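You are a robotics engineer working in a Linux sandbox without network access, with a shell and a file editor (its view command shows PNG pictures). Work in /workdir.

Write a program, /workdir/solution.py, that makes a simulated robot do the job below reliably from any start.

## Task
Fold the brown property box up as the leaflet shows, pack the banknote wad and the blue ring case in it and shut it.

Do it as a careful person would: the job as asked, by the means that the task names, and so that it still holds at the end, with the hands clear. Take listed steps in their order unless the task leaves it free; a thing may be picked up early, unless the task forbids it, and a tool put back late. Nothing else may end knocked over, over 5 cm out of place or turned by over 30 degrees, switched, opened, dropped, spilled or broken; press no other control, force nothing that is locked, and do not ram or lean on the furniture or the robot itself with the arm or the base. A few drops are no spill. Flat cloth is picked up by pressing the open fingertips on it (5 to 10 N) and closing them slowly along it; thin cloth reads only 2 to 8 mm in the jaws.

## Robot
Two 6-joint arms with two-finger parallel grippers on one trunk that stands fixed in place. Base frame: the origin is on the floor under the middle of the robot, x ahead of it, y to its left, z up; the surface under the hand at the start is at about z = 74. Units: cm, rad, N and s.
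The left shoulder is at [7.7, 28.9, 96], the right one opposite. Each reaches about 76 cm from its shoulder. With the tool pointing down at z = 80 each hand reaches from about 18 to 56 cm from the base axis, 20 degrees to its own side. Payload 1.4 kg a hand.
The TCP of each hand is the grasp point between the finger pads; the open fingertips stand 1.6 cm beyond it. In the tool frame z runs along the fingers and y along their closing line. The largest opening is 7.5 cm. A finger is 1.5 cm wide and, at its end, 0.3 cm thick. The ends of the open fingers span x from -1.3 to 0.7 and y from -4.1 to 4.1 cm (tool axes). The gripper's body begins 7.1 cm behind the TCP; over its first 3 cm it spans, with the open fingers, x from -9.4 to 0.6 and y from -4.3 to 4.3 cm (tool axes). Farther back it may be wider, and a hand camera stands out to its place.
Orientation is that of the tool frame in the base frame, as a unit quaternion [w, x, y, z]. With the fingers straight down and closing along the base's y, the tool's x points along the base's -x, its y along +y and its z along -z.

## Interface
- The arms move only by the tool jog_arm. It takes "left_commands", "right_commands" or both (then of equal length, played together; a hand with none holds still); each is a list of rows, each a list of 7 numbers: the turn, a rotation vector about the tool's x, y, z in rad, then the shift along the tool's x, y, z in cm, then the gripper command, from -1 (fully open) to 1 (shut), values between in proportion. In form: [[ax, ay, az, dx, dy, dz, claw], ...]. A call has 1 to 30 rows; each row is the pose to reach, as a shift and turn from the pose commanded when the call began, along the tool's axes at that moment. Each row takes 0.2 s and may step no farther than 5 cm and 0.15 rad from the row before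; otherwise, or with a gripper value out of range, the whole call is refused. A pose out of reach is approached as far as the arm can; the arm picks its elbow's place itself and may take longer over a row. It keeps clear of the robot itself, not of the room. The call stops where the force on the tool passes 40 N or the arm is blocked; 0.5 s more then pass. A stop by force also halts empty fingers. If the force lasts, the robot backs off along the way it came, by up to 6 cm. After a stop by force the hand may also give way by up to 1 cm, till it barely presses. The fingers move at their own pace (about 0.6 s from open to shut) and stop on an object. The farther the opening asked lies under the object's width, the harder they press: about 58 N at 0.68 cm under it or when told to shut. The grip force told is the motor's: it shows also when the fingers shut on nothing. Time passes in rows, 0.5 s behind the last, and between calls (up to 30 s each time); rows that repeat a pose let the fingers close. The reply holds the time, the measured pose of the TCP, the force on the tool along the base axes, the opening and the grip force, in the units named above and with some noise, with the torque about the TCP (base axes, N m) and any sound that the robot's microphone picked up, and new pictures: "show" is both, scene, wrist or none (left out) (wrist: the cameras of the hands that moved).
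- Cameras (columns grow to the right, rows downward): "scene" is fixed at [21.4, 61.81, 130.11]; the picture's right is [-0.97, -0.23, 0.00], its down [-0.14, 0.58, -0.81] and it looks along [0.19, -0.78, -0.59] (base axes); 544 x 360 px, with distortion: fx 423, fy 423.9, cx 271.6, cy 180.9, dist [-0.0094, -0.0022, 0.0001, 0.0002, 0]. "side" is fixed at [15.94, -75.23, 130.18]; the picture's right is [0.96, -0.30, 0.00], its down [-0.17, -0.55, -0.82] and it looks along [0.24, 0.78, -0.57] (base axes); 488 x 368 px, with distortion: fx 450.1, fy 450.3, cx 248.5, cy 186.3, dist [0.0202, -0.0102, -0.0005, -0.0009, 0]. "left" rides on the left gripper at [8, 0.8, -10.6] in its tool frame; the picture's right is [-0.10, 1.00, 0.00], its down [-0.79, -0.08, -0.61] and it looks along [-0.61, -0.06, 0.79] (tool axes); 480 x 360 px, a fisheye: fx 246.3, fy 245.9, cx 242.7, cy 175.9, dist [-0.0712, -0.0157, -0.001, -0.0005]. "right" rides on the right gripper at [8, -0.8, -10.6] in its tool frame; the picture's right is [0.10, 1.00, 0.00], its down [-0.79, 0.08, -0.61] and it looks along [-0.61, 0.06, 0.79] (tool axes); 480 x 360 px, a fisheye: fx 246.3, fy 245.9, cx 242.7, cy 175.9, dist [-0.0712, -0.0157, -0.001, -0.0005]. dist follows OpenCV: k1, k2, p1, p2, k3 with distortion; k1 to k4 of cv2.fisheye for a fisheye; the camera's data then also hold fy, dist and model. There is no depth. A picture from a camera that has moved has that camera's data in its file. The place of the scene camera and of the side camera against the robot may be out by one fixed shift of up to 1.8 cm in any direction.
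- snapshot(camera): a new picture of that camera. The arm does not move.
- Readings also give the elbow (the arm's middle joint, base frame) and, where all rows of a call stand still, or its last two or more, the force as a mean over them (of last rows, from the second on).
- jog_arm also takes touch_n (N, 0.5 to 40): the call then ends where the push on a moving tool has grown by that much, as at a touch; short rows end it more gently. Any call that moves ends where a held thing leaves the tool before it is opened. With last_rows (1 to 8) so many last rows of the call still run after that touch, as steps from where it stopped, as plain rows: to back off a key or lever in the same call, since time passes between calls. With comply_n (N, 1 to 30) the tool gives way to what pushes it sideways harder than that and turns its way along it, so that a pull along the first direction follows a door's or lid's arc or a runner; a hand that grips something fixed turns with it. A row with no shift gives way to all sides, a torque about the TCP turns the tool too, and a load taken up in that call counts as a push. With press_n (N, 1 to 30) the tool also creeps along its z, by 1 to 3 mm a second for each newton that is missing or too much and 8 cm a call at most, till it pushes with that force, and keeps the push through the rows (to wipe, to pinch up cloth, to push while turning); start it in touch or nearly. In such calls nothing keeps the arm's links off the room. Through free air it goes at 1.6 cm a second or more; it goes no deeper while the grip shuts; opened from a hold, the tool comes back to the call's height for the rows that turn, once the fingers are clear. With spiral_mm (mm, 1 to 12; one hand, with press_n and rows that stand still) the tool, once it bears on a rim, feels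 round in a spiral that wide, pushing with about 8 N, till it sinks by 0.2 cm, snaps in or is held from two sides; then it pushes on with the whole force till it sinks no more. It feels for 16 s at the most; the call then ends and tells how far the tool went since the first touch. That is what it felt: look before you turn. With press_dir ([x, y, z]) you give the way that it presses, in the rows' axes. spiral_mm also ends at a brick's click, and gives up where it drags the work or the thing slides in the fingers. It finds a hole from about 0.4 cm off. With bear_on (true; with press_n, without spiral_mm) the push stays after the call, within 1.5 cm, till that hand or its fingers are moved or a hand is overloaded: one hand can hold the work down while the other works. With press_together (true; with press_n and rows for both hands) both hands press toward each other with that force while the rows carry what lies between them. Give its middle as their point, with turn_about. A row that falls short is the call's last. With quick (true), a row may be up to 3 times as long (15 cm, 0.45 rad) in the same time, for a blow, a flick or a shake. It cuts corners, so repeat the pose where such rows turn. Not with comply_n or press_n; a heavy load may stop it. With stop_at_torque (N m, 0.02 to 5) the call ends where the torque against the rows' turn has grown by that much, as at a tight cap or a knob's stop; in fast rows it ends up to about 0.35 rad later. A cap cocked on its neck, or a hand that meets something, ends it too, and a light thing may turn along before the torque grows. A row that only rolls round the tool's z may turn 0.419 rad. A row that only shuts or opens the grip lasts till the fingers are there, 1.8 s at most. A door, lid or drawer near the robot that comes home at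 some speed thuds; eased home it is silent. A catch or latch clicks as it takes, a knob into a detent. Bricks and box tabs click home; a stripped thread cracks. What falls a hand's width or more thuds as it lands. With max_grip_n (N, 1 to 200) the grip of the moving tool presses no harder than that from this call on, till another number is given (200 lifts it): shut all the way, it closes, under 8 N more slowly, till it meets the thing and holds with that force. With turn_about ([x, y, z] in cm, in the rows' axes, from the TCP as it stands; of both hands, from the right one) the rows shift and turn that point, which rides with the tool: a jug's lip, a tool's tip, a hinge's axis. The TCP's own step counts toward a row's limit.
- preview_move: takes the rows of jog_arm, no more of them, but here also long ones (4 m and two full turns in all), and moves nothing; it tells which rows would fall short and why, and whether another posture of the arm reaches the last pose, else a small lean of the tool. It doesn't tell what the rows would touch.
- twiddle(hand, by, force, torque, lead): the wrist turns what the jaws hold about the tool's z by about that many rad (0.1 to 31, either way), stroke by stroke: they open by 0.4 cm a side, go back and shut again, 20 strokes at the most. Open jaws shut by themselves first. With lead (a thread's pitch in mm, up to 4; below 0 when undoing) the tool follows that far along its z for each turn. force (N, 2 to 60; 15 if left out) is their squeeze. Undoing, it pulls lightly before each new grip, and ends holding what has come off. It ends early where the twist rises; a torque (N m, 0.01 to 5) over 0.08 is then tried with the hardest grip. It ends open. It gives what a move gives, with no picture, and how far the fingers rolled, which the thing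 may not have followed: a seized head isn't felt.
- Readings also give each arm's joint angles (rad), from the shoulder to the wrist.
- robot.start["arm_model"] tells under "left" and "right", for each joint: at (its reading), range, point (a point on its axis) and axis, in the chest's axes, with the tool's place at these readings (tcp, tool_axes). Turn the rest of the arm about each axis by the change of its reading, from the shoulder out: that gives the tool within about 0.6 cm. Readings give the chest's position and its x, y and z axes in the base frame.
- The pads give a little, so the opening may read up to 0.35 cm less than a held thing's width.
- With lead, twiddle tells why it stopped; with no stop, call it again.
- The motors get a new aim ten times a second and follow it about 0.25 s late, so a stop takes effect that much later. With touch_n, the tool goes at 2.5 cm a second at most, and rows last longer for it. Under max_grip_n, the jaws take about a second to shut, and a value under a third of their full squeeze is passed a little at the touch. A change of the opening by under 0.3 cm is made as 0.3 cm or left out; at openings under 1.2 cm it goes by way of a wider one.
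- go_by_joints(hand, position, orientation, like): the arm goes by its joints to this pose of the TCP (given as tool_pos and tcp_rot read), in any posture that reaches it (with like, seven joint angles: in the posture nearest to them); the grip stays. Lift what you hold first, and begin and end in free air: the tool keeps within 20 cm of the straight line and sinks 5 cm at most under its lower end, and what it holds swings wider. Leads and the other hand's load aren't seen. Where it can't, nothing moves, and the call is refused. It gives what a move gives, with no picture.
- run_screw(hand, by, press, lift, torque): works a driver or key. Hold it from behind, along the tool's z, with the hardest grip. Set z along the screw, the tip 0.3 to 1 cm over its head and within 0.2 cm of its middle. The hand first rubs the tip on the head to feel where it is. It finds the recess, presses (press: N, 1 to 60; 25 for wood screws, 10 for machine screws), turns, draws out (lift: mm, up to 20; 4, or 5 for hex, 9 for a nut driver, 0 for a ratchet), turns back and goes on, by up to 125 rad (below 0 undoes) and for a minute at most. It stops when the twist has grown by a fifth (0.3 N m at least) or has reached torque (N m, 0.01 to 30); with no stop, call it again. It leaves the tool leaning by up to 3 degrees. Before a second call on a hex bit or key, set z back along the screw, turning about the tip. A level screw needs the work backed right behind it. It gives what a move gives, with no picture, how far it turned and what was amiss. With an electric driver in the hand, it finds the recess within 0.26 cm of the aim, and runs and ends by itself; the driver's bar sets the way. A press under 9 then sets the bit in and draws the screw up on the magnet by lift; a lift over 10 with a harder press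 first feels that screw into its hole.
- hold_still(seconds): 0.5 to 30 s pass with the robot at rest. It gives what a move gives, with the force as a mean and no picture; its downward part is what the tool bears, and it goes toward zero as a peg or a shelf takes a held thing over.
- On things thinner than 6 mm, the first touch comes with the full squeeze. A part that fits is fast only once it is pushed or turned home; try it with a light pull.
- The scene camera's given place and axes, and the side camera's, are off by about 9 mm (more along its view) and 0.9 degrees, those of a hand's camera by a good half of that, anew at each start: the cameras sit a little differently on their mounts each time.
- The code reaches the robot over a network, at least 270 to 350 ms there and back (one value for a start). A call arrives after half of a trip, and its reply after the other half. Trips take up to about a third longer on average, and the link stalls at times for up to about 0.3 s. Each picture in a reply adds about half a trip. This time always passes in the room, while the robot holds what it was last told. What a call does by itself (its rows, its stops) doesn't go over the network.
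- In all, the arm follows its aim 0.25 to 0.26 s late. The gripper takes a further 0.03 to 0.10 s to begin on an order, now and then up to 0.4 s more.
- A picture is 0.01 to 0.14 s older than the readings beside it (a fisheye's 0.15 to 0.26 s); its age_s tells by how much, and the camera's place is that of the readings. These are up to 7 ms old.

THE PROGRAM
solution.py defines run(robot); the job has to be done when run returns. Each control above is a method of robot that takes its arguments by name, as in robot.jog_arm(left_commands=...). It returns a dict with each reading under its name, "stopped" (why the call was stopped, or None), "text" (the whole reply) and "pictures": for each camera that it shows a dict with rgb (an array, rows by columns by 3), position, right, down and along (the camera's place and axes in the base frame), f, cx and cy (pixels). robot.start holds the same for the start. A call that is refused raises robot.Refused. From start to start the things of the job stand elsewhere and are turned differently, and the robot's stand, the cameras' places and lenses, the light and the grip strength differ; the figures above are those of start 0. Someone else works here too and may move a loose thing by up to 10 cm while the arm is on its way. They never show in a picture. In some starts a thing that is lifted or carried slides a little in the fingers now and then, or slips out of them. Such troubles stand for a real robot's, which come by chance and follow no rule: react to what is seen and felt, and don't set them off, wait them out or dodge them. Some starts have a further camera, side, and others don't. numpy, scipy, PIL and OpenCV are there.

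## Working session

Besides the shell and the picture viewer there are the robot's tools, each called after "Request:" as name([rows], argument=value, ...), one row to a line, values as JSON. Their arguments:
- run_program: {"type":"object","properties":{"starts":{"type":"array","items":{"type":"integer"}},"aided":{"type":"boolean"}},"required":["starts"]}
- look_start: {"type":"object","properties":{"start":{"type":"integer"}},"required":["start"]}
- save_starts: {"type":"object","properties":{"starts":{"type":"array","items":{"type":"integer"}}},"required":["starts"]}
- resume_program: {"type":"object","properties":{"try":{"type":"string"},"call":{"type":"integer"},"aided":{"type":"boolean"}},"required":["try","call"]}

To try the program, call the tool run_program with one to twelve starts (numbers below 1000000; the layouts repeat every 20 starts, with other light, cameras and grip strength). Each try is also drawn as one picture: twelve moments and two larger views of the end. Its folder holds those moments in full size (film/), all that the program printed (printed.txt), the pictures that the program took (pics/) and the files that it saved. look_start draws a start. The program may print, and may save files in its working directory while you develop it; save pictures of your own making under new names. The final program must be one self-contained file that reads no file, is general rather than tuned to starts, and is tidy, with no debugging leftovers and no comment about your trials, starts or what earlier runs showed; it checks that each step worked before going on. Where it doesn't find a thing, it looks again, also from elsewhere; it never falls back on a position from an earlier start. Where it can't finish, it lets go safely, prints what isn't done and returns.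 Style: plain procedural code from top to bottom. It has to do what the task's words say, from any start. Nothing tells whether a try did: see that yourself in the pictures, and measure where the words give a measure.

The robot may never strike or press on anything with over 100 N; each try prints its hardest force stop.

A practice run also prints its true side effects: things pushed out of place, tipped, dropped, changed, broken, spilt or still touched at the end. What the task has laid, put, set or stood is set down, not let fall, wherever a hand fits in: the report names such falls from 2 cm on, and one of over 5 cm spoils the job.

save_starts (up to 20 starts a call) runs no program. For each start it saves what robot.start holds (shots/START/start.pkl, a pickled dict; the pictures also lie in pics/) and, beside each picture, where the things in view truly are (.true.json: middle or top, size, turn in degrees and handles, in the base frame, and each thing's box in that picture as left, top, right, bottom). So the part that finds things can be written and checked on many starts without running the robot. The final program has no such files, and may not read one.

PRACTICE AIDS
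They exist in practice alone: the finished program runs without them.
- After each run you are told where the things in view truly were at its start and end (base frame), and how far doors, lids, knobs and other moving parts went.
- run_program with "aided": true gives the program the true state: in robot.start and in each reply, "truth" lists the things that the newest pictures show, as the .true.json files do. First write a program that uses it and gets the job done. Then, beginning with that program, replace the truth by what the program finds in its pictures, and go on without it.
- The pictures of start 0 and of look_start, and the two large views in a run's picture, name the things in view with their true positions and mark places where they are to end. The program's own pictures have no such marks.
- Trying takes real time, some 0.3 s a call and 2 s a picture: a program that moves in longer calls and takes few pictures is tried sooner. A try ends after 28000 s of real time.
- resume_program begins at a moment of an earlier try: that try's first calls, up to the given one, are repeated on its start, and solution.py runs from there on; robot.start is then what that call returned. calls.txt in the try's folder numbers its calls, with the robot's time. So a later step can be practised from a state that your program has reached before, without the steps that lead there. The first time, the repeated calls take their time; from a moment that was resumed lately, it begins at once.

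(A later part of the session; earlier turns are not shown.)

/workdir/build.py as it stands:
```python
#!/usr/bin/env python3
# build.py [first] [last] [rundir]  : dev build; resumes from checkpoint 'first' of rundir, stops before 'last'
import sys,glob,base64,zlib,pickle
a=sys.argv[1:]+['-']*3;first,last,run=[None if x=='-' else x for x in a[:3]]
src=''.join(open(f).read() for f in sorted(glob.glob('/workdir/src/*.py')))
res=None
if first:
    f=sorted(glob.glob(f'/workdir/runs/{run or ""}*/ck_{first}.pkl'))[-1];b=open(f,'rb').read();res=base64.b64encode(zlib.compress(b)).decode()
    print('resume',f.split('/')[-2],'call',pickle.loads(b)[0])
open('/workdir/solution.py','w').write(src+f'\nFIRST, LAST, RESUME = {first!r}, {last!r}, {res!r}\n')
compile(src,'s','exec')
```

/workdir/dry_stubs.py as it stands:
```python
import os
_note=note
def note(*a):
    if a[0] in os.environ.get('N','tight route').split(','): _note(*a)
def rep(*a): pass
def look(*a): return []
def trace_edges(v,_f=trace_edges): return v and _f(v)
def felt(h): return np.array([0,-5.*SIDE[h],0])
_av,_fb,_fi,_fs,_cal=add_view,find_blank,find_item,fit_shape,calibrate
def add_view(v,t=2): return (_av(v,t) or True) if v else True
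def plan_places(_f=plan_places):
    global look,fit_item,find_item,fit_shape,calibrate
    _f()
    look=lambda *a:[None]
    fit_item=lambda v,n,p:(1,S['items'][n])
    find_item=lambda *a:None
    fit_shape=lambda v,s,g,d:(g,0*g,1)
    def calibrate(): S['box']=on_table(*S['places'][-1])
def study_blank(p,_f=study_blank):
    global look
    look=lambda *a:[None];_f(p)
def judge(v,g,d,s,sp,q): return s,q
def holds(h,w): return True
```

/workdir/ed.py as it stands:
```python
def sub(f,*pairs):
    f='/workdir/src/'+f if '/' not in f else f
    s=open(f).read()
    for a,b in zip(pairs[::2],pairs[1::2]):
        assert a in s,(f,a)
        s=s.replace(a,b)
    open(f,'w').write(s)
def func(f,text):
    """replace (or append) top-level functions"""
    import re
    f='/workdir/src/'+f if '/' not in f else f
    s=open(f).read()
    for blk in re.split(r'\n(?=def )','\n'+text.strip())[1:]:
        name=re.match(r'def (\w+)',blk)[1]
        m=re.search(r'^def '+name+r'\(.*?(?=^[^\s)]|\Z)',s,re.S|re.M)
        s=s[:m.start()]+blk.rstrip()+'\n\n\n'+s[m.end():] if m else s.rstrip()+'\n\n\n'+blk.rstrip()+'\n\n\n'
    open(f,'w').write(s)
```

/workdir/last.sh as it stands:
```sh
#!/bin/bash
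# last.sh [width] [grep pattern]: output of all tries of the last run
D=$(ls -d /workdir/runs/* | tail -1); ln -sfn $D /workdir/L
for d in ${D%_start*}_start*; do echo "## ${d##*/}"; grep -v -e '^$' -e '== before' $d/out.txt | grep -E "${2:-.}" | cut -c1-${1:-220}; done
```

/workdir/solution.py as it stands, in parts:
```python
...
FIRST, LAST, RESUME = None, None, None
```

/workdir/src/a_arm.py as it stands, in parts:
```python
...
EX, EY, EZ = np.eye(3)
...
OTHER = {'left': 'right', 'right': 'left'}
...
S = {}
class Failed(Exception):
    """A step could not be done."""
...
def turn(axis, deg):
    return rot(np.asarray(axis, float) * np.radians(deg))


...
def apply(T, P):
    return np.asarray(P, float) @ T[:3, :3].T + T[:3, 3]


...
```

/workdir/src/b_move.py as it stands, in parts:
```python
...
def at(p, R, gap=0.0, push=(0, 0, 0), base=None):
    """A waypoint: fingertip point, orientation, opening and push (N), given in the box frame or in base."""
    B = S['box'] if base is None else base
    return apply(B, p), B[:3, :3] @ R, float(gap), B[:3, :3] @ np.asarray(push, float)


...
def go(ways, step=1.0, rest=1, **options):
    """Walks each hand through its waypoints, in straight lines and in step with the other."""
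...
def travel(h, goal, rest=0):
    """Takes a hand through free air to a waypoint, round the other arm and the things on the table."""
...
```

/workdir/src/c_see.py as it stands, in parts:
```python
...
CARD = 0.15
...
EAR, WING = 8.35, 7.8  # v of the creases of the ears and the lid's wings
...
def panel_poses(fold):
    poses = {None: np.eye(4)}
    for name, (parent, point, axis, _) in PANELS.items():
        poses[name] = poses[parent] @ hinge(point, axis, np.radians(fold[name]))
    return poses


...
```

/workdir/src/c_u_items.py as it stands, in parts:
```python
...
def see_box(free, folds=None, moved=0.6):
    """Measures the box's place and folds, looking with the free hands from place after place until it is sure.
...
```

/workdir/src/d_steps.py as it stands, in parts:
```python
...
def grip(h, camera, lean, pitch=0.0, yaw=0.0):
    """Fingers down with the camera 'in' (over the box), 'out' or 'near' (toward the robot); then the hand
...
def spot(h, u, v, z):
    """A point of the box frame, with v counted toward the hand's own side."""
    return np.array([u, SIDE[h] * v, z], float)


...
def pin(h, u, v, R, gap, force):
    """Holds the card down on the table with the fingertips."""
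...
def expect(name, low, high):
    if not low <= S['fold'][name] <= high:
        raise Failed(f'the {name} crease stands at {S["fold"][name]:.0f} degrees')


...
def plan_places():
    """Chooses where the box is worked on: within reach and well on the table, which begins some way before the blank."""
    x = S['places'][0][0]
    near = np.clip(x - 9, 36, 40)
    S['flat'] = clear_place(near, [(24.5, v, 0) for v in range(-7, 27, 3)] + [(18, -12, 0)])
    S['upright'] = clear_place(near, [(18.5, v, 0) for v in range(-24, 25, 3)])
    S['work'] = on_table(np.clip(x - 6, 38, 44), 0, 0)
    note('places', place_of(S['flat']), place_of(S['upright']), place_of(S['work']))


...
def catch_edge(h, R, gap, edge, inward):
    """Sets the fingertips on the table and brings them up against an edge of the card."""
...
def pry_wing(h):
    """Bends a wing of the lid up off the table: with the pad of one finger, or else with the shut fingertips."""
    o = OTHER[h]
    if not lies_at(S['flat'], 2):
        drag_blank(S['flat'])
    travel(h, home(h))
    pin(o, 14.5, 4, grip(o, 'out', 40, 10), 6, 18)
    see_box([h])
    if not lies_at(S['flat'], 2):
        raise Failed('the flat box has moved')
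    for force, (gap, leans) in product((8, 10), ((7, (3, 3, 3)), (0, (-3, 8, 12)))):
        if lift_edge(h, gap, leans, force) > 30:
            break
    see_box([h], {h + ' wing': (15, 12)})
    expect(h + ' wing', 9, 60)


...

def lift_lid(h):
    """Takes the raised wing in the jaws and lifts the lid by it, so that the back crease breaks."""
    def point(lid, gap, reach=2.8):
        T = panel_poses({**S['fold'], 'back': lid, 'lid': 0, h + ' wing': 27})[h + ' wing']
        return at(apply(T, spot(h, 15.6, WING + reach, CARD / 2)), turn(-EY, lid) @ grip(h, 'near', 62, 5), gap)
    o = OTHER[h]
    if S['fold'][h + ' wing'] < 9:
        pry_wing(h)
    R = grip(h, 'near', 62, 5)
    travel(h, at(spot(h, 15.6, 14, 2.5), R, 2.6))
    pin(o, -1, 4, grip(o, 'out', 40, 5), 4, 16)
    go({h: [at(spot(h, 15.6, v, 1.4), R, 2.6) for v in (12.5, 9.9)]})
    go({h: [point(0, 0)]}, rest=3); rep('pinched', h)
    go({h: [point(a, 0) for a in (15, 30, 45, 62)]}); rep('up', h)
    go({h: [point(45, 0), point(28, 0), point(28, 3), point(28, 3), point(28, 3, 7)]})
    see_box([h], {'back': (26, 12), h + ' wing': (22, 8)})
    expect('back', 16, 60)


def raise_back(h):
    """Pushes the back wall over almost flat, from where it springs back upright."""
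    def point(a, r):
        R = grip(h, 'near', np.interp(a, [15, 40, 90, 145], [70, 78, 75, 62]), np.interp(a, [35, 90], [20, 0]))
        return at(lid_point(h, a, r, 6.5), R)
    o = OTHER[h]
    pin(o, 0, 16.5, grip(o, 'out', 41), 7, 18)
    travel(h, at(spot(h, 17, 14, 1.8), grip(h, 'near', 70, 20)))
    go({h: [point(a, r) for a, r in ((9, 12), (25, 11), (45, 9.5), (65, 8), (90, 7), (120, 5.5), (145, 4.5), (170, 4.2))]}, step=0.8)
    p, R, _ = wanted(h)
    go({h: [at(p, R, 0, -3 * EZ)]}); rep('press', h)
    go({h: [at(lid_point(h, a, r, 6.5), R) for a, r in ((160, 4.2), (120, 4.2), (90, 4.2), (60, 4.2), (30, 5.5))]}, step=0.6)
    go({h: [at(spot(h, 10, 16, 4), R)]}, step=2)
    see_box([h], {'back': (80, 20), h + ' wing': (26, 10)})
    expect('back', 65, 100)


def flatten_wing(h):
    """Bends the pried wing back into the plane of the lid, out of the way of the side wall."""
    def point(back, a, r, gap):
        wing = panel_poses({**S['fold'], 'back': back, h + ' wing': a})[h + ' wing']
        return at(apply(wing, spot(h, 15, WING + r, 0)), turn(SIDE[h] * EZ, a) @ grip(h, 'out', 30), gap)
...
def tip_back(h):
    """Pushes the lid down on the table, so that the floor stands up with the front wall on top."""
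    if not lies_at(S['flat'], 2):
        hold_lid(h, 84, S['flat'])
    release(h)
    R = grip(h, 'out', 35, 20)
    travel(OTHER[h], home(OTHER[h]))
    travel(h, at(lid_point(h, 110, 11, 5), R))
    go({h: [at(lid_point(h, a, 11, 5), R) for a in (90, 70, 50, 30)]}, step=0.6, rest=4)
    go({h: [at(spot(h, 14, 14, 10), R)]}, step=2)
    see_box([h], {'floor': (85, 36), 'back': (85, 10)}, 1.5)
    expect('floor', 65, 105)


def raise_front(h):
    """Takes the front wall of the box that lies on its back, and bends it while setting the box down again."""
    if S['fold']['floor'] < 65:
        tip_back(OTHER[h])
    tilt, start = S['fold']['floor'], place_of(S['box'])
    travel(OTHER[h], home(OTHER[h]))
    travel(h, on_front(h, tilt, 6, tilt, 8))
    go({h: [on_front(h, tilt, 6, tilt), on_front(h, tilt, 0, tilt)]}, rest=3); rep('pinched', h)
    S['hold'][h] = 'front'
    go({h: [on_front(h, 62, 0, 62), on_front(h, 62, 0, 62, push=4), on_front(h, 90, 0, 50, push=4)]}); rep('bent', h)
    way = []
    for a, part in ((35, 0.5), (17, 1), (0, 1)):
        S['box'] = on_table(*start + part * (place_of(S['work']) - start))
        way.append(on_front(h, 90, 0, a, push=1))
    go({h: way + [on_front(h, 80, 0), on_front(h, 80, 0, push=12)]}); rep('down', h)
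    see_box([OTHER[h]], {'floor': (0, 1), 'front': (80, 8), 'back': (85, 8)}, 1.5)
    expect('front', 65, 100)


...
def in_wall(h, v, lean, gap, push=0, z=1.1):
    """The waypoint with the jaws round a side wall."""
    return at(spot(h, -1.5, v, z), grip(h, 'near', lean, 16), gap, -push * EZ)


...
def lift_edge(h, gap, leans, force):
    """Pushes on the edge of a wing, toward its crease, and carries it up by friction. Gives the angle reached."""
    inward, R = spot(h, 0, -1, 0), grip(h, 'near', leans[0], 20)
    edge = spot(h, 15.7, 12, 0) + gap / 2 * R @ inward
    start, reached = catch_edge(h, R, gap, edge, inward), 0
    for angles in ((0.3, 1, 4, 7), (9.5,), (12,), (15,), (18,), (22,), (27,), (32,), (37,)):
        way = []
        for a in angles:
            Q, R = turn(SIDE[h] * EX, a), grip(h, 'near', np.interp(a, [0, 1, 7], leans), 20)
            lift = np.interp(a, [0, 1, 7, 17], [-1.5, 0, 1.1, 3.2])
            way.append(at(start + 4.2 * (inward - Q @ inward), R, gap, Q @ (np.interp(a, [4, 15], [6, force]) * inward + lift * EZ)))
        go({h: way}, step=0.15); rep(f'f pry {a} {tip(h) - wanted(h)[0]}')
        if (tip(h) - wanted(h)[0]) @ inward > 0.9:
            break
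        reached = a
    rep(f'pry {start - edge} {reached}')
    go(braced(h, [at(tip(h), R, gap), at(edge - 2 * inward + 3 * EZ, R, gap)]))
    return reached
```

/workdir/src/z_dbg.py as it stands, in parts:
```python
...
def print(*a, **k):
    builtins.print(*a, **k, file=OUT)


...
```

```bash
cd /workdir && ls runs/069_start13/pics | tr '\n' ' ' | sed 's/\.png//g' | sed 's/[0-9]*_[a-z]*\.json//g' | cut -c1-900; cat mont.py; cat dev.py | head -70
```

```text
 000_left  000_right  000_scene  000_side  002_scene  003_right  004_left  005_side  007_scene  008_right  009_left  010_side  014_left  017_left  019_left  023_right  026_right  028_right  031_left  044_left  048_right  061_right  076_left  077_right  087_left  088_right  092_left  094_left  097_left  099_left  102_left  104_left  107_left  110_right  113_right  115_right  117_right  120_right  122_right  124_right  131_scene  132_right  133_left  134_side  153_scene  154_right  155_left  156_side  167_scene  168_right  169_left  170_side  182_scene  183_right  184_left  185_side  192_scene  193_right  194_left  195_side  203_scene  204_right  205_left  206_side  220_scene  221_right  222_left  223_side  231_scene  232_right  233_left  234_side  248_scene  249_right  250_left  251_side  255_scene  256_right  257_left  258_side  267_scene  268_right  269_left  270_side  278_scene  279_ri
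import sys,cv2,numpy as np
# usage: mont.py out cols scale files...
out,cols,sc=sys.argv[1],int(sys.argv[2]),float(sys.argv[3])
ims=[]
for f in sys.argv[4:]:
    crop=None
    if ':' in f:
        f,c=f.split(':');crop=list(map(int,c.split(',')))
    im=cv2.imread(f)
    if crop: im=im[crop[1]:crop[3],crop[0]:crop[2]]
    im=cv2.resize(im,None,fx=sc,fy=sc,interpolation=cv2.INTER_CUBIC if sc>1 else cv2.INTER_AREA)
    cv2.putText(im,f.split('/')[-1][:-4],(3,14),0,0.5,(0,255,255),1)
    ims.append(im)
H=max(i.shape[0] for i in ims);W=max(i.shape[1] for i in ims)
rows=(len(ims)+cols-1)//cols
M=np.zeros((rows*H,cols*W,3),np.uint8)
for k,i in enumerate(ims): M[k//cols*H:k//cols*H+i.shape[0],k%cols*W:k%cols*W+i.shape[1]]=i
cv2.imwrite(out,M)
# offline helpers: from dev import *
import glob as _g, pickle, json, sys
exec(''.join(open(f).read() for f in sorted(_g.glob('/workdir/src/[a-y]*.py'))))
np.set_printoptions(precision=2, suppress=True, linewidth=220)
def note(*a): print(*a)
def rep(*a): pass
class _R: pass
def boot(s=0):
    r=_R(); r.start=pickle.load(open(f'/workdir/shots/{s}/start.pkl','rb')); begin(r); return r
def margins(h,pt,opt=None,near=0):
    """joint room and clearances (arm, slab, table, hand, box)"""
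    q,room=posture(h,pt); opt=opt or home(OTHER[h]);o=posture(OTHER[h],opt)[0];ob=obstacles()
    return np.r_[room,clearances(h,q,pt[2],[apply(tcp(opt),hand_points(OTHER[h],opt[2])),ob[(np.linalg.norm(ob-pt[0],axis=1)>near)&(ob[:,2]>TABLE+.5)|(np.arange(len(ob))==np.linalg.norm(ob-pt[0],axis=1).argmax())]],balls(OTHER[h],o))]
def draw(pts,fold,name=None,sc=9):
    """three orthographic views in the box frame"""
    Bi=inv(S['box']);po=panel_poses({**{k:0 for k in PANELS},**fold});ims=[]
    for a,b in ((-EY,EZ),(EX,EZ),(-EY,EX)):
        im=np.full((36*sc,52*sc,3),255,np.uint8);oy=32*sc if b is EZ else 19*sc
        px=lambda P:np.c_[26*sc+sc*P@a,oy-sc*P@b].round().astype(np.int32)
        for k,p in PANELS.items(): cv2.polylines(im,[px(apply(po[k],p[3]))],True,(0,110,170),1,cv2.LINE_AA)
        for h,pt in pts.items():
            col=(200,0,0) if h=='left' else (0,130,0)
            for pc in hand_pieces(h,pt[2]): cv2.polylines(im,[cv2.convexHull(px(apply(Bi@tcp(pt),pc)))],True,col,1,cv2.LINE_AA)
            for x in np.c_[balls(h,posture(h,pt)[0])][9:13]: cv2.circle(im,tuple(map(int,px(apply(Bi,x[None,:3]))[0])),int(x[3]*sc),col,1,cv2.LINE_AA)
        if a is EX: cv2.polylines(im,[cv2.convexHull(px(apply(Bi,corners((0,16.7),(0,),(79.8,86.1)))))],True,(0,0,0),1)
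        ims.append(im)
    o=np.hstack(ims)
    if name: cv2.imwrite(name,o)
    return o
def load_run(run):
    """the pictures of a dev run as (view, state, truth, file)"""
    S['balance']={};L=pickle.load(open(run+'/log.pkl','rb'));fs=sorted(f for f in _g.glob(run+'/pics/*.png') if '/000_' not in f);out=[]
    es=[(e,n) for e in L for n in sorted(e['pics'])]
    for (e,n),f in zip(es,fs[len(fs)-len(es):]):
        assert f.endswith(n+'.png'),(f,n)
        st=pickle.loads(e['S']);S.update(st);S.setdefault('balance',{});c=json.load(open(f[:-3]+'json'));c['rgb']=cv2.imread(f)[...,::-1]
        out.append((make_view(n,c),st,{t['name']:t for t in e.get('truth') or []},f))
    return out
def true_place(T):
    b=T['brown property box'];c=np.array(b['centre'][:2]);a=b['yaw']+90
    l,r=T.get('brown property box left outer wall'),T.get('brown property box right outer wall')
    if l and r: d=np.array(l['pivot'])-r['pivot'];a=np.clip(np.degrees(np.arctan2(-d[0],d[1])),a-.5,a+.5)
    return np.r_[c,a]
exec(open('/workdir/src/z_dbg.py').read().split('def print')[0].replace('OUT = io','_OUT = io'))
def groups(run):
    """lists of pictures taken together: (views, state, truth, files)"""
    import glob
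    run=sorted(glob.glob(f'/workdir/runs/{run}*'))[-1];out=[];last=None
    for v,st,T,f in load_run(run):
        t=st['now']['t']
        if t!=last: out.append(([],st,{},[]))
        out[-1][0].append(v);out[-1][2].update(T);out[-1][3].append(f);last=t
    return out
def overlay(view,shape,state,col=(0,255,0),im=None):
    im=np.ascontiguousarray(view['rgb'][...,::-1].astype(np.uint8)) if im is None else im
    for p in sight(view,view['pose'],shape,state)[1]: cv2.circle(im,tuple((p*4).round().astype(int)),4,col,-1,cv2.LINE_AA,2)
    return im
def tile(ims,cols,name='m.png',sc=1):
    H=max(i.shape[0] for i in ims);W=max(i.shape[1] for i in ims);M=np.zeros((-(-len(ims)//cols)*H,cols*W,3),np.uint8)
    for k,i in enumerate(ims): M[k//cols*H:k//cols*H+i.shape[0],k%cols*W:k%cols*W+i.shape[1]]=i
    cv2.imwrite(name,cv2.resize(M,None,fx=sc,fy=sc,interpolation=cv2.INTER_AREA))
```

```bash
cd /workdir && P=runs/069_start13/pics; python3 mont.py m.png 2 1.3 $P/097_left.png $P/107_left.png; ls runs/069_start13/film | head -20; ls runs/05[2-4]_start13/pics | grep png | tr '\n' ' '
```

```text
00_0s.png
01_43s.png
02_88s.png
03_145s.png
04_215s.png
05_277s.png
06_370s.png
07_454s.png
08_528s.png
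09_568s.png
10_623s.png
11_693s.png
343_right.png 345_left.png 351_left.png 355_scene.png 356_side.png 357_left.png 360_right.png 365_right.png 369_scene.png 370_side.png 371_right.png 376_scene.png 377_side.png 378_left.png 379_right.png 390_scene.png 391_side.png 392_left.png 393_right.png 405_scene.png 406_side.png 407_left.png 408_right.png 422_scene.png 423_side.png 424_left.png 425_right.png 427_scene.png 428_side.png 429_left.png 430_right.png 344_right.png 346_left.png 352_left.png 356_scene.png 357_side.png 358_left.png 361_right.png 367_right.png 371_scene.png 372_side.png 373_right.png 378_scene.png 379_side.png 380_left.png 381_right.png 409_scene.png 410_side.png 411_left.png 412_right.png 425_scene.png 426_side.png 427_left.png 428_right.png 443_scene.png 444_side.png 445_left.png 446_right.png 448_scene.png 449_side.png 450_left.png 451_right.png 455_scene.png 456_side.png 457_left.png 458_right.png 463_scene.png 464_side.png 465_left.png 466_right.png 473_scene.png 474_side.png 475_left.png 476_right.png 344_right.png 346_left.png 352_left.png 356_scene.png 357_side.png 358_left.png 361_right.png 367_right.png 371_scene.png 372_side.png 373_right.png 378_scene.png 379_side.png 380_left.png 381_right.png 409_scene.png 410_side.png 411_left.png 412_right.png 425_scene.png 426_side.png 427_left.png 428_right.png 443_scene.png 444_side.png 445_left.png 446_right.png 448_scene.png 449_side.png 450_left.png 451_right.png 455_scene.png 456_side.png 457_left.png 458_right.png 463_scene.png 464_side.png 465_left.png 466_right.png 473_scene.png 474_side.png 475_left.png 476_right.png 
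```

View /workdir/m.png

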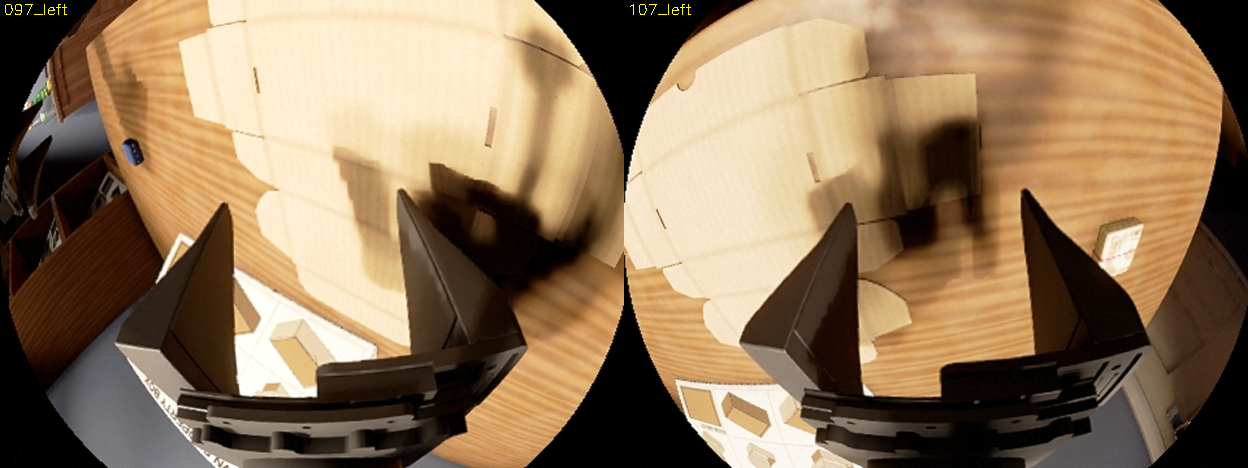

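```bash
cd /workdir && export OMP_NUM_THREADS=1 OPENBLAS_NUM_THREADS=1; ALL=1 N=places ./dry.py 15,5,3,12 front | grep -e == -e places -e 'follow' -e 'raise_back' -e 'tip_back:' | awk '{print}' | cut -c1-110 | grep -v travel
```

```text
== 15 moves,rows [122, 1213]
r pin:1175<raise_back:1443 [ 4.9 26.2  3.6 -0.1 19.7  9.  11. ]
l raise_back:1445 [ 2.4 24.4  1.4  0.  21.6  9.   2.8]
l raise_back:1447 [ 4.8 25.5  1.7  0.5 22.5  9.   8.5]
l raise_back:1448 [ 4.8 24.8  1.7  0.8 22.4  9.   8.8]
l raise_back:1449 [ 4.7 27.6 10.6  2.7 24.8  9.   4.5]
r follow:1133<fold_ear:1571 [ 3.5 13.3  3.4  1.5 10.6  9.   9.5]
l follow:1133<fold_ear:1571 [ 3.1 13.4  2.7  1.5 10.6  9.   9.8]
[0] places [27.5  6.   0. ] [33.5  0.   0. ] [38.  0.  0.]
== 5 moves,rows [133, 1255]
r pin:1175<raise_back:1443 [ 5.5 26.6  5.1 -0.  19.9  9.  14.2]
l raise_back:1445 [ 2.1 24.7  2.7  0.  21.6  9.   2.8]
l raise_back:1447 [ 4.5 25.2  3.   0.5 22.5  9.   8.1]
l raise_back:1448 [ 4.4 24.9  3.1  0.8 22.4  9.   8.4]
l raise_back:1449 [ 4.4 27.8 12.   2.7 24.8  9.   4.5]
r follow:1133<fold_ear:1571 [ 3.3 13.6  0.9  1.5 10.6  9.   7.4]
l follow:1133<fold_ear:1571 [ 1.1 13.6  0.8  1.5 10.6  9.   6.3]
[0] places [29.5  6.   0. ] [32.  6.  0.] [38.  0.  0.]
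== 3 moves,rows [120, 1183]
r pin:1175<raise_back:1443 [ 5.7 26.5  5.8 -0.  19.8  9.  12.5]
l raise_back:1445 [ 2.  25.   4.4  0.  21.6  9.   2.8]
l raise_back:1447 [ 4.4 25.3  4.7  0.5 22.5  9.   7.6]
l raise_back:1448 [ 4.4 25.3  4.8  0.8 22.4  9.   7.8]
l raise_back:1449 [ 4.4 28.2 13.7  2.7 24.8  9.   4.5]
r follow:1133<fold_ear:1571 [ 3.8 13.8  2.5  1.5 10.6  9.   7.3]
l follow:1133<fold_ear:1571 [ 2.6 13.7  2.8  1.5 10.6  9.   8. ]
[0] places [30.5  6.   0. ] [33.5  3.   0. ] [38.  0.  0.]
== 12 moves,rows [133, 1287]
r pin:1175<raise_back:1443 [ 6.  26.3  6.2 -0.  19.7  9.  13.1]
l raise_back:1445 [ 2.  24.5  4.7  0.  21.6  9.   2.8]
l raise_back:1447 [ 4.4 25.7  5.   0.5 22.5  9.   7.4]
l raise_back:1448 [ 4.4 24.8  5.1  0.8 22.4  9.   7.7]
l raise_back:1449 [ 4.4 27.6 14.1  2.7 24.8  9.   4.5]
r follow:1133<fold_ear:1571 [ 3.4 13.7  2.1  1.5 10.6  9.   7. ]
l follow:1133<fold_ear:1571 [ 2.  14.   1.9  1.5 10.6  9.   5.5]
[0] places [31.  6.  0.] [33.  6.  0.] [38.  0.  0.]
```

```bash
cd /workdir && export OMP_NUM_THREADS=1 OPENBLAS_NUM_THREADS=1; cat > _e.py <<'E'
import ed
ed.sub('d_steps.py', '''    for force, (gap, leans) in product((8, 10), ((7, (3, 3, 3)), (0, (-3, 8, 12)))):
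        if lift_edge(h, gap, leans, force) > 30:
            break
    see_box([h], {h + ' wing': (15, 12)})
    expect(h + ' wing', 9, 60)
''', '''    for force, (gap, leans) in product((10, 12, 8), ((7, (3, 3, 3)), (0, (-3, 8, 12)))):
        lift_edge(h, gap, leans, force)
        see_box([h], {h + ' wing': (25, 30)})
        if S['fold'][h + ' wing'] > 10:
            break
    expect(h + ' wing', 10, 120)
''', "if S['fold'][h + ' wing'] < 9:", "if S['fold'][h + ' wing'] < 10:",
" and carries it up by friction. Gives the angle reached.", " and carries it up by friction.",
"start, reached = catch_edge(h, R, gap, edge, inward), 0", "start = catch_edge(h, R, gap, edge, inward)",
"        reached = a\n", "", "{start - edge} {reached}", "{start - edge} {a}", "    return reached\n", "",
"np.interp(a, [4, 15], [6, force])", "np.interp(a, [4, 12], [6, force])",
"{'floor': (85, 36), 'back': (85, 10)}", "{'floor': (70, 30), 'back': (70, 4)}", "expect('floor', 65, 105)", "expect('floor', 55, 105)", "if S['fold']['floor'] < 65:", "if S['fold']['floor'] < 55:",
"'front': (80, 8), 'back': (85, 8)}", "'front': (80, 8)}",
"[(18.5, v, 0) for v in range(-24, 25, 3)]", "[(16.5, v, 0) for v in range(-24, 25, 3)]")
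ed.func('d_steps.py', '''
def lift_lid(h):
    """Takes the raised wing in the jaws and lifts the lid by it, so that the back crease breaks."""
    def point(lid, gap, reach=2.8, wing=27):
        T = panel_poses({**S['fold'], 'back': lid, 'lid': 0, h + ' wing': wing})[h + ' wing']
        return at(apply(T, spot(h, 15.6, WING + reach, CARD / 2)),
                  turn(-EY, lid) @ grip(h, 'near', 89 - wing, np.interp(wing, [27, 60], [5, 25])), gap)
    o = OTHER[h]
    if S['fold'][h + ' wing'] < 10:
        pry_wing(h)
    pin(o, -1, 4, grip(o, 'out', 40, 5), 4, 16)
    bent, R = min(S['fold'][h + ' wing'], 80), grip(h, 'near', 62, 5)
    if bent < 35:
        travel(h, at(spot(h, 15.6, 14, 2.5), R, 3))
        go({h: [at(spot(h, 15.6, v, 1.6), R, 3) for v in (12.5, 9.9)]})
    else:
        travel(h, point(0, 4, 7, bent))
        go({h: [point(0, 4, wing=bent), point(0, 0.5, wing=bent), point(0, 0.5, wing=bent / 2 + 13)]})
    go({h: [point(0, 0)]}, rest=3); rep('pinched', h)
    go({h: [point(a, 0) for a in (15, 30, 45, 62)]}); rep('up', h)
    go({h: [point(45, 0), point(28, 0), point(28, 3), point(28, 3), point(28, 3, 7)]})
    see_box([h], {'back': (24, 12), h + ' wing': (25, 12)})
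    expect('back', 16, 60)


def seat_tab(h):
    """Squeezes the rolled wall and rocks it: one way lifts its tab over the floor, the other draws it into its slot."""
    S['heard'] = ''
    go({h: [in_wall(h, 7.9, -7, 2.8)]})
    for squeeze in (20, 28, 40):
        go({h: [in_wall(h, 7.9, -7, 0)]}, rest=5, max_grip_n=8); rep('shut', h)
        go({h: [in_wall(h, 8.1, 3, 0), in_wall(h, 8, 12, 0)]}, step=0.3, max_grip_n=6); rep('out', h)
        go({h: [in_wall(h, 8, 12, 0, 8)]}, rest=3, max_grip_n=squeeze); rep('firm', h)
        for v, lean in ((8.2, 6), (8.35, 0), (8.4, -6), (8.5, -14)):
            go({h: [in_wall(h, v, lean, 0, 8)]}, step=0.3, rest=2); rep(f'in {lean}', h)
            if 'click' in S['heard']:
                go({h: [in_wall(h, v, lean, 3), in_wall(h, 8.35, 0, 3), in_wall(h, 8.35, 0, 3, z=7), in_wall(h, 16, 20, 3, z=9)]}, max_grip_n=200)
                see_box([h], {f'{h} {name}': (90, 3) for name in ('outer', 'top', 'inner', 'front ear', 'back ear')} | {'back': (87, 5)})
                return
    raise Failed(f'the {h} wall did not click home')
''')
E
python3 _e.py; N=places,'tight route' ./dry.py 5,15,3,16 front; ./build.py roll - 069_start1/ 2>/dev/null || ./build.py roll - 069_start1
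```

```text
room*10,arm,slab,table,hand,box,things
== 5 moves,rows [133, 1262]
[0] places [29.5  6.   0. ] [33.5  0.   0. ] [38.  0.  0.]
== 15 moves,rows [122, 1215]
[0] places [27.5  6.   0. ] [35.5  0.   0. ] [38.  0.  0.]
== 3 moves,rows [120, 1187]
r travel:449<fold_ear:1575 [ 4.3 22.6  9.2  1.7 19.4  4.2 -0.1]
r fold_ear:1576 [ 4.4 22.5 12.6  1.7 19.4  9.   0.5]
[0] places [30.5  6.   0. ] [35.  0.  0.] [38.  0.  0.]
== 16 moves,rows [130, 1248]
[0] places [40.  0.  0.] [40.  0.  0.] [44.  0.  0.]
resume 069_start13 call 292
```

```bash
cd /workdir && sed -i 's/\[(16.5, v, 0) for v in range(-24/[(17.5, v, 0) for v in range(-24/' src/d_steps.py && python3 - <<'E'
import ed
ed.sub('/workdir/build.py', "f=sorted(glob.glob(f'/workdir/runs/{run or \"\"}*/ck_{first}.pkl'))[-1]", "f=(glob.glob(f'/workdir/runs/{run}/ck_{first}.pkl') or sorted(glob.glob(f'/workdir/runs/{run or \"\"}*/ck_{first}.pkl')))[-1]")
E
./build.py roll - 069_start1
```

```text
resume 069_start1 call 282
```

Request:
resume_program(try="069_start1", call=282, aided=true)

```text
start 1: the program ran to its end; ended at 1032 s after 206 calls; force stops 0; side effects: none; picture: runs/070_start1/film.png
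truly, at the start (base frame, cm): brown property box middle [38.3, 1.5, 74.1], turned -107.0 degrees; banknote wad middle [44.1, 24.2, 74.9], turned -63.0 degrees; brown property box inside top [38.7, 1.4, 74.2], turned -107.0 degrees; blue ring case middle [49.2, -31.3, 75.2], turned 62.0 degrees; brown property box right wall top middle [34.2, -11.7, 74.1], turned to -0.0 degrees (shut 90.0, open 0.0); brown property box right inner wall middle [33.4, -14.3, 74.1], turned to -0.0 degrees (shut 90.0, open 0.0); brown property box right outer wall middle [35.0, -9.1, 74.1], turned to -0.0 degrees (shut 90.0, open 0.0); brown property box right front ear middle [28.4, -6.3, 74.1], turned to -0.0 degrees (shut 90.0, open 0.0); brown property box right back ear middle [42.1, -10.6, 74.1], turned to 0.0 degrees (shut 90.0, open 0.0); brown property box front wall middle [31.4, 3.7, 74.1], turned to 0.0 degrees (shut 90.0, open 0.0); brown property box back wall middle [45.4, -0.7, 74.1], turned to -0.0 degrees (shut 90.0, open 0.0); brown property box right lid wing middle [49.5, -12.1, 74.1], turned to 0.0 degrees (shut 90.0, open 0.0); brown property box lid middle [52.3, -2.9, 74.1], turned to -0.0 degrees (shut 90.0, open 0.0); brown property box left front ear middle [34.6, 13.6, 74.1], turned to -0.0 degrees (shut 90.0, open 0.0); brown property box left outer wall middle [41.7, 12.1, 74.1], turned to -0.0 degrees (shut 90.0, open 0.0); brown property box left back ear middle [48.3, 9.3, 74.1], turned to 0.0 degrees (shut 90.0, open 0.0)
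truly, at the end (base frame, cm): brown property box left wall top middle [38.5, 12.9, 79.1], turned to 84.6 degrees (shut 90.0, open 0.0); brown property box left outer wall middle [38.5, 13.1, 76.6], turned to 89.5 degrees (shut 90.0, open 0.0); brown property box left lid wing middle [38.7, 11.8, 77.1], turned to 103.3 degrees (shut 90.0, open 0.0); brown property box lid middle [40.7, 4.8, 78.9], turned to 91.3 degrees (shut 90.0, open 0.0); brown property box front wall middle [35.9, 3.5, 76.6], turned to 89.3 degrees (shut 90.0, open 0.0); brown property box tuck flap middle [36.1, 3.6, 76.5], turned to 88.2 degrees (shut 90.0, open 0.0); brown property box right wall top middle [42.8, -3.3, 79.1], turned to 93.1 degrees (shut 90.0, open 0.0); brown property box right outer wall middle [42.8, -3.6, 76.6], turned to 89.5 degrees (shut 90.0, open 0.0); brown property box right inner wall middle [42.7, -3.1, 76.6], turned to 86.1 degrees (shut 90.0, open 0.0)
truly, parts that move: brown property box right wall top turns from 90 (shut) to 0 (open) degrees: -0 at the start, -0.3 to 103.2 on the way, 93.1 at the end; brown property box right inner wall turns from 90 (shut) to 0 (open) degrees: -0 at the start, -0 to 104.1 on the way, 86.1 at the end; brown property box right outer wall turns from 90 (shut) to 0 (open) degrees: -0 at the start, -0.1 to 90.6 on the way, 89.5 at the end; brown property box right front ear turns from 90 (shut) to 0 (open) degrees: -0 at the start, -0 to 168.5 on the way, 89.4 at the end; brown property box right back ear turns from 90 (shut) to 0 (open) degrees: 0 at the start, -12.8 to 170.2 on the way, 89.4 at the end; brown property box front wall turns from 90 (shut) to 0 (open) degrees: 0 at the start, 0 to 90.1 on the way, 89.3 at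 the end; brown property box back wall turns from 90 (shut) to 0 (open) degrees: -0 at the start, -0 to 148 on the way, 91.2 at the end; brown property box right lid wing turns from 90 (shut) to 0 (open) degrees: 0 at the start, -2.3 to 172 on the way, 103.3 at the end
```

```bash
cd /workdir; ./last.sh 190 | grep -v -e '\] f ' -e lags
```

```text
## 070_start1
[288] see q0.93 front=89~1 back=69~1 err [0.15 0.01 0.34] 
[290] nudged box [37.7, 0.1, 74.1] y0 t0 back=92.2 front=89.2 LBE=90 LFE=91.7 LW=2 RBE=92.8 RFE=91.6 | l tip [5.57 6.62 3.87] err [ 0.27  0.12 -0.13] gap 0.0
[291] left back=79.6
[296] up box [37.7, -0.1, 74.1] y-1 t0 LI=5.5 LO=89.9 LT=6.2 RO=0.9 | l tip [-1.58  9.38  5.26] err [-0.08  0.08 -0.19] gap 5.47
[303] rolled  | l tip [-1.3   7.74  2.15] err [ 0.52 -0.14  0.36] gap 2.26
[305] shut box [37.8, -0.1, 74.1] y-1 t0 LBE=90.1 LFE=90 LI=109 LO=90.5 LT=70.9 | l tip [-1.36  8.28  1.23] err [0.14 0.38 0.13] gap 0.89
[306] out box [37.7, -0.1, 74.1] y-1 t0 LI=116 LT=56.6 | l tip [-1.34  7.86  1.24] err [ 0.16 -0.14  0.14] gap 1.18
[307] firm  | l tip [-1.28  7.73  1.36] err [ 0.22 -0.27  0.26] gap 1.16
[308] in 6 LI=109 LT=70.3 | l tip [-1.22  8.04  1.19] err [ 0.28 -0.16  0.09] gap 0.74
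[309] in 0 LI=106 LT=74 | l tip [-1.26  8.06  1.2 ] err [ 0.24 -0.29  0.1 ] gap 0.6
[310] in -6 back=81.7 LI=104 LT=76.7 | l tip [-1.31  8.17  1.19] err [ 0.19 -0.23  0.09] gap 0.68
[311] in -14 LI=97.7 LT=82.8 | l tip [-1.4   8.46  1.15] err [ 0.1  -0.04  0.05] gap 1.2
[312] shut box [37.8, -0.1, 74.1] y-1 t0 LI=107 LT=73.5 | l tip [-1.39  8.15  1.06] err [ 0.11  0.25 -0.04] gap 0.82
[313] out box [37.7, -0.1, 74.2] y-1 t1 LI=118 LT=55 | l tip [-1.38  7.81  1.14] err [ 0.12 -0.19  0.04] gap 1.18
[314] firm box [37.7, 0.0, 74.2] y-1 t1  | l tip [-1.33  7.82  1.23] err [ 0.17 -0.18  0.13] gap 1.14
[315] in 6 box [37.7, 0.0, 74.1] y-1 t1 LI=111 LT=69.2 | l tip [-1.29  8.19  1.09] err [ 0.21 -0.01 -0.01] gap 0.72
[316] in 0 box [37.7, 0.0, 74.1] y-1 t0 LI=106 LT=74.5 | l tip [-1.35  8.15  1.05] err [ 0.15 -0.2  -0.05] gap 0.59
[317] in -6 LI=104 LT=76.8 | l tip [-1.42  8.29  1.  ] err [ 0.08 -0.11 -0.1 ] gap 0.67
[318] in -14 LI=96 LT=84.5 | l tip [-1.43  8.52  1.01] err [ 0.07  0.02 -0.09] gap 1.18
[319] shut box [37.8, 0.0, 74.1] y-1 t0 LI=107 LT=73.2 | l tip [-1.51  8.26  0.9 ] err [-0.01  0.36 -0.2 ] gap 0.84
[320] out box [37.8, 0.0, 74.2] y-1 t1 front=90.1 LI=118 LT=54.5 | l tip [-1.42  7.89  1.1 ] err [ 0.08 -0.11 -0.  ] gap 1.22
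[321] firm box [37.7, 0.0, 74.2] y-1 t1 LT=55.5 | l tip [-1.29  7.84  1.2 ] err [ 0.21 -0.16  0.1 ] gap 1.15
[322] in 6 box [37.7, 0.1, 74.2] y-1 t1 LI=109 LT=71.2 | l tip [-1.27  8.21  1.08] err [ 0.23  0.01 -0.02] gap 0.68
[323] in 0 box [37.7, 0.1, 74.1] y0 t0 LI=104 LT=75.9 | l tip [-1.36  8.21  1.  ] err [ 0.14 -0.14 -0.1 ] gap 0.58
[324] in -6 box [37.7, 0.1, 74.1] y-1 t0 LI=101 LT=79.7 | l tip [-1.44  8.34  0.97] err [ 0.06 -0.06 -0.13] gap 0.67
[325] >> ['heard: click']
[325] in -14 box [37.8, 0.0, 74.1] y-1 t0 LI=92.6 LT=88 | l tip [-1.45  8.52  0.96] err [ 0.05  0.02 -0.14] gap 1.16
[331] see q0.93 back=87~1 err [ 0.11 -0.01  0.34] LT+6
[331] after roll box [37.8, 0.1, 74.1] y-1 t0 back=87.9 LI=94.4 LT=84.7 LW=0.2 lid=-1.5
[333] pinched box [37.7, 0.1, 74.1] y0 t0 LO=89.4 | l tip [-4.87  4.    2.22] err [ 0.   -0.   -0.26] gap 0.14
[340] see q0.90 front=88~1 back=88~1 err [ 0.22 -0.07  0.15] LT+7
[345] up box [37.4, 0.4, 74.1] y0 t0 front=89.1 RI=5.5 RO=87.4 RT=6.2 | r tip [-1.58 -9.44  5.35] err [-0.08 -0.14 -0.1 ] gap 5.26
[352] rolled  | r tip [-1.45 -7.27  2.14] err [1.01 0.96 0.67] gap 2.17
[354] shut lid=-6.4 RI=71.3 RT=92.5 | r tip [-1.45 -7.61  1.34] err [0.05 0.29 0.24] gap 1.94
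[355] out box [37.5, 0.4, 74.1] y0 t0 back=87 RBE=89.3 RFE=89.4 RI=97.7 RT=75.2 RW=-2.3 | r tip [-1.45 -7.71  1.27] err [0.05 0.29 0.17] gap 1.22
[356] firm  | r tip [-1.33 -7.63  1.35] err [0.17 0.37 0.25] gap 1.19
[357] in 6 RI=96.7 RT=77.1 | r tip [-1.34 -7.83  1.19] err [0.16 0.37 0.09] gap 1.0
[358] in 0 RI=104 | r tip [-1.39 -8.06  1.12] err [0.11 0.29 0.02] gap 0.61
[359] in -6 RI=99.1 RT=81.4 | r tip [-1.42 -8.04  1.12] err [0.08 0.36 0.02] gap 0.67
[360] >> ['heard: click']
[360] in -14 RI=85.7 RT=94.9 | r tip [-1.48 -8.29  1.08] err [ 0.02  0.21 -0.02] gap 1.18
[366] see q0.90 back=88~1 err [ 0.26 -0.02  0.32] LT+8 LI-6
[366] after roll2 back=89.3 lid=-1.3 RT=93.1 RW=-1.4
[371] item banknote wad [45.21 39.42 90.76] [45.54 39.43 90.58] 0.83 0.76 [ 0.94 -0.07  0.58]
[374] grip  | l tip [ 7.33 39.34  0.41] err [-0.09  0.04 -0.19] gap 5.15
[381] see q0.93  err [0.18 0.14 0.48] LT+8 LI-7
[385] down  | l tip [-0.17  2.9   0.54] err [-0.17 -0.   -0.06] gap 5.15
[389] after pack 
[391] item ring case [ 45.08 -39.57  88.72] [ 44.81 -39.42  88.53] 0.76 1.0 [ 0.11 -0.32 -1.47]
[394] grip  | r tip [  6.62 -39.8    0.38] err [-0.13 -0.1  -0.22] gap 4.57
[401] see q0.93  err [ 0.1  -0.02  0.41] LT+9
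[405] down  | r tip [-0.21 -3.44  0.51] err [-0.21 -0.14 -0.09] gap 4.56
[409] after pack2 
[411] pinched RW=0.2 | r tip [ 5.08 -7.08  8.89] err [ 0.   -0.08 -0.11] gap 0.13
[418] see q0.94 back=88~1 err [ 0.26 -0.05  0.57] LT+8
[429] clamped box [37.3, 0.2, 74.2] y2 t1 LW=172 RW=1.5 | l tip [4.7  5.78 9.95] err [-0.35  0.17 -0.09] gap 0.38
[436] see q0.92 lid=-0~1 err [ 0.35  0.06 -0.69] LT+8 LI-7
[447] clamped box [37.4, 0.2, 74.1] y2 t1 RW=172 | r tip [ 4.9  -5.87  9.95] err [-0.13 -0.26 -0.1 ] gap 0.4
[448] lid box [37.4, 0.2, 74.1] y1 t0 back=90.3 lid=45.2 | l tip [1.09 5.83 8.29] err [-0.2   0.21 -0.29] gap 0.35 | r tip [ 1.01 -5.97  8.29] err [-0.29 -0.36 -0.29] gap 0.34
[454] see q0.84 lid=45~1 LW=105~2 err [ 0.3  -0.25 -0.44] LT+6 LI-8
[454] after wings box [37.7, 0.4, 74.2] y0 t1 LW=103
[462] see q0.86 lid=43~1 err [ 0.35 -0.14  0.13] LI-8
[465] tuck 25 box [40.5, 4.7, 74.1] y16 t0 tuck=26.6 | l tip [-2.47  2.68 13.41] err [-0.15  0.18 -0.15] gap 5.58
[466] tuck 50 lid=47.1 tuck=51.6 | l tip [-2.49  2.68 12.  ] err [-0.03  0.18 -0.23] gap 5.87
[467] tuck 75 tuck=76.3 | l tip [-2.2   2.77 10.77] err [ 0.08  0.27 -0.07] gap 5.48
[468] tuck 95 box [40.6, 4.7, 74.1] y16 t0 tuck=99.1 | l tip [-1.71  2.79  9.86] err [ 0.23  0.29 -0.01] gap 4.79
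[469] tuck 114 box [40.7, 4.8, 74.1] y15 t0 tuck=115 | l tip [-1.32  2.82  9.37] err [0.18 0.32 0.19] gap 3.9
[469] after tuck 
[470] lid 54 box [40.7, 4.7, 74.1] y15 t0 back=91.3 lid=54.6 | l tip [-1.93  2.81  8.2 ] err [0.14 0.31 0.06] gap 3.9 | r tip [ 0.55 -5.79  7.75] err [ 0.18 -0.05 -0.17] gap 0.32
[471] lid 62 lid=62.2 | l tip [-2.34  2.78  7.16] err [0.09 0.28 0.02] gap 3.9 | r tip [ 0.21 -5.85  7.14] err [ 0.2  -0.11 -0.12] gap 0.32
[472] lid 69 lid=69.1 tuck=114 | l tip [-2.55  2.68  6.14] err [ 0.09  0.18 -0.1 ] gap 3.9 | r tip [-0.01 -5.85  6.6 ] err [ 0.22 -0.11 -0.05] gap 0.32
[474] o left box [40.8, 4.7, 74.1] y14 t0 RW=103 tuck=111
[475] shut box [40.7, 4.7, 74.1] y15 t0 lid=74.4 tuck=101 | l tip [-3.01  2.56  6.15] err [-0.16  0.06 -0.2 ] gap 3.74
[476] shut box [40.6, 4.8, 74.1] y15 t0 lid=83.6 tuck=95.3 | l tip [-3.46  2.77  5.72] err [-0.01  0.27 -0.48] gap 4.36
[477] shut box [40.7, 4.8, 74.1] y15 t0 lid=91.3 tuck=88.2 | l tip [-3.52  2.76  5.63] err [ 0.23  0.26 -0.09] gap 4.66
[478] shut  | l tip [-3.46  2.7   5.66] err [ 0.29  0.2  -0.07] gap 4.64
[486] see q0.91 lid=91~1 err [0.12 0.08 0.33] LI-9
[486] after shut 
[488] after clear 
[488] after end 
[488] cpu 16.42
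```

```bash
cd /workdir && cp -r src old/src_070 && ls runs/070_start1/film | tail -3; ls runs/070_start1/pics | grep png | tail -32 | tr '\n' ' '; python3 - <<'E'
import cv2
im=cv2.imread('/workdir/runs/070_start1/film.png');print(im.shape)
cv2.imwrite('/workdir/m.png',cv2.resize(im,None,fx=0.7,fy=0.7,interpolation=cv2.INTER_AREA))
E
```

```text
09_847s.png
10_953s.png
11_1032s.png
417_left.png 424_scene.png 425_right.png 426_left.png 427_side.png 430_left.png 437_right.png 445_scene.png 446_right.png 447_left.png 448_side.png 451_right.png 462_scene.png 463_right.png 464_left.png 465_side.png 480_scene.png 481_right.png 482_left.png 483_side.png 498_scene.png 499_right.png 500_left.png 501_side.png 506_scene.png 507_right.png 508_left.png 509_side.png 530_scene.png 531_right.png 532_left.png 533_side.png (1000, 1280, 3)
```

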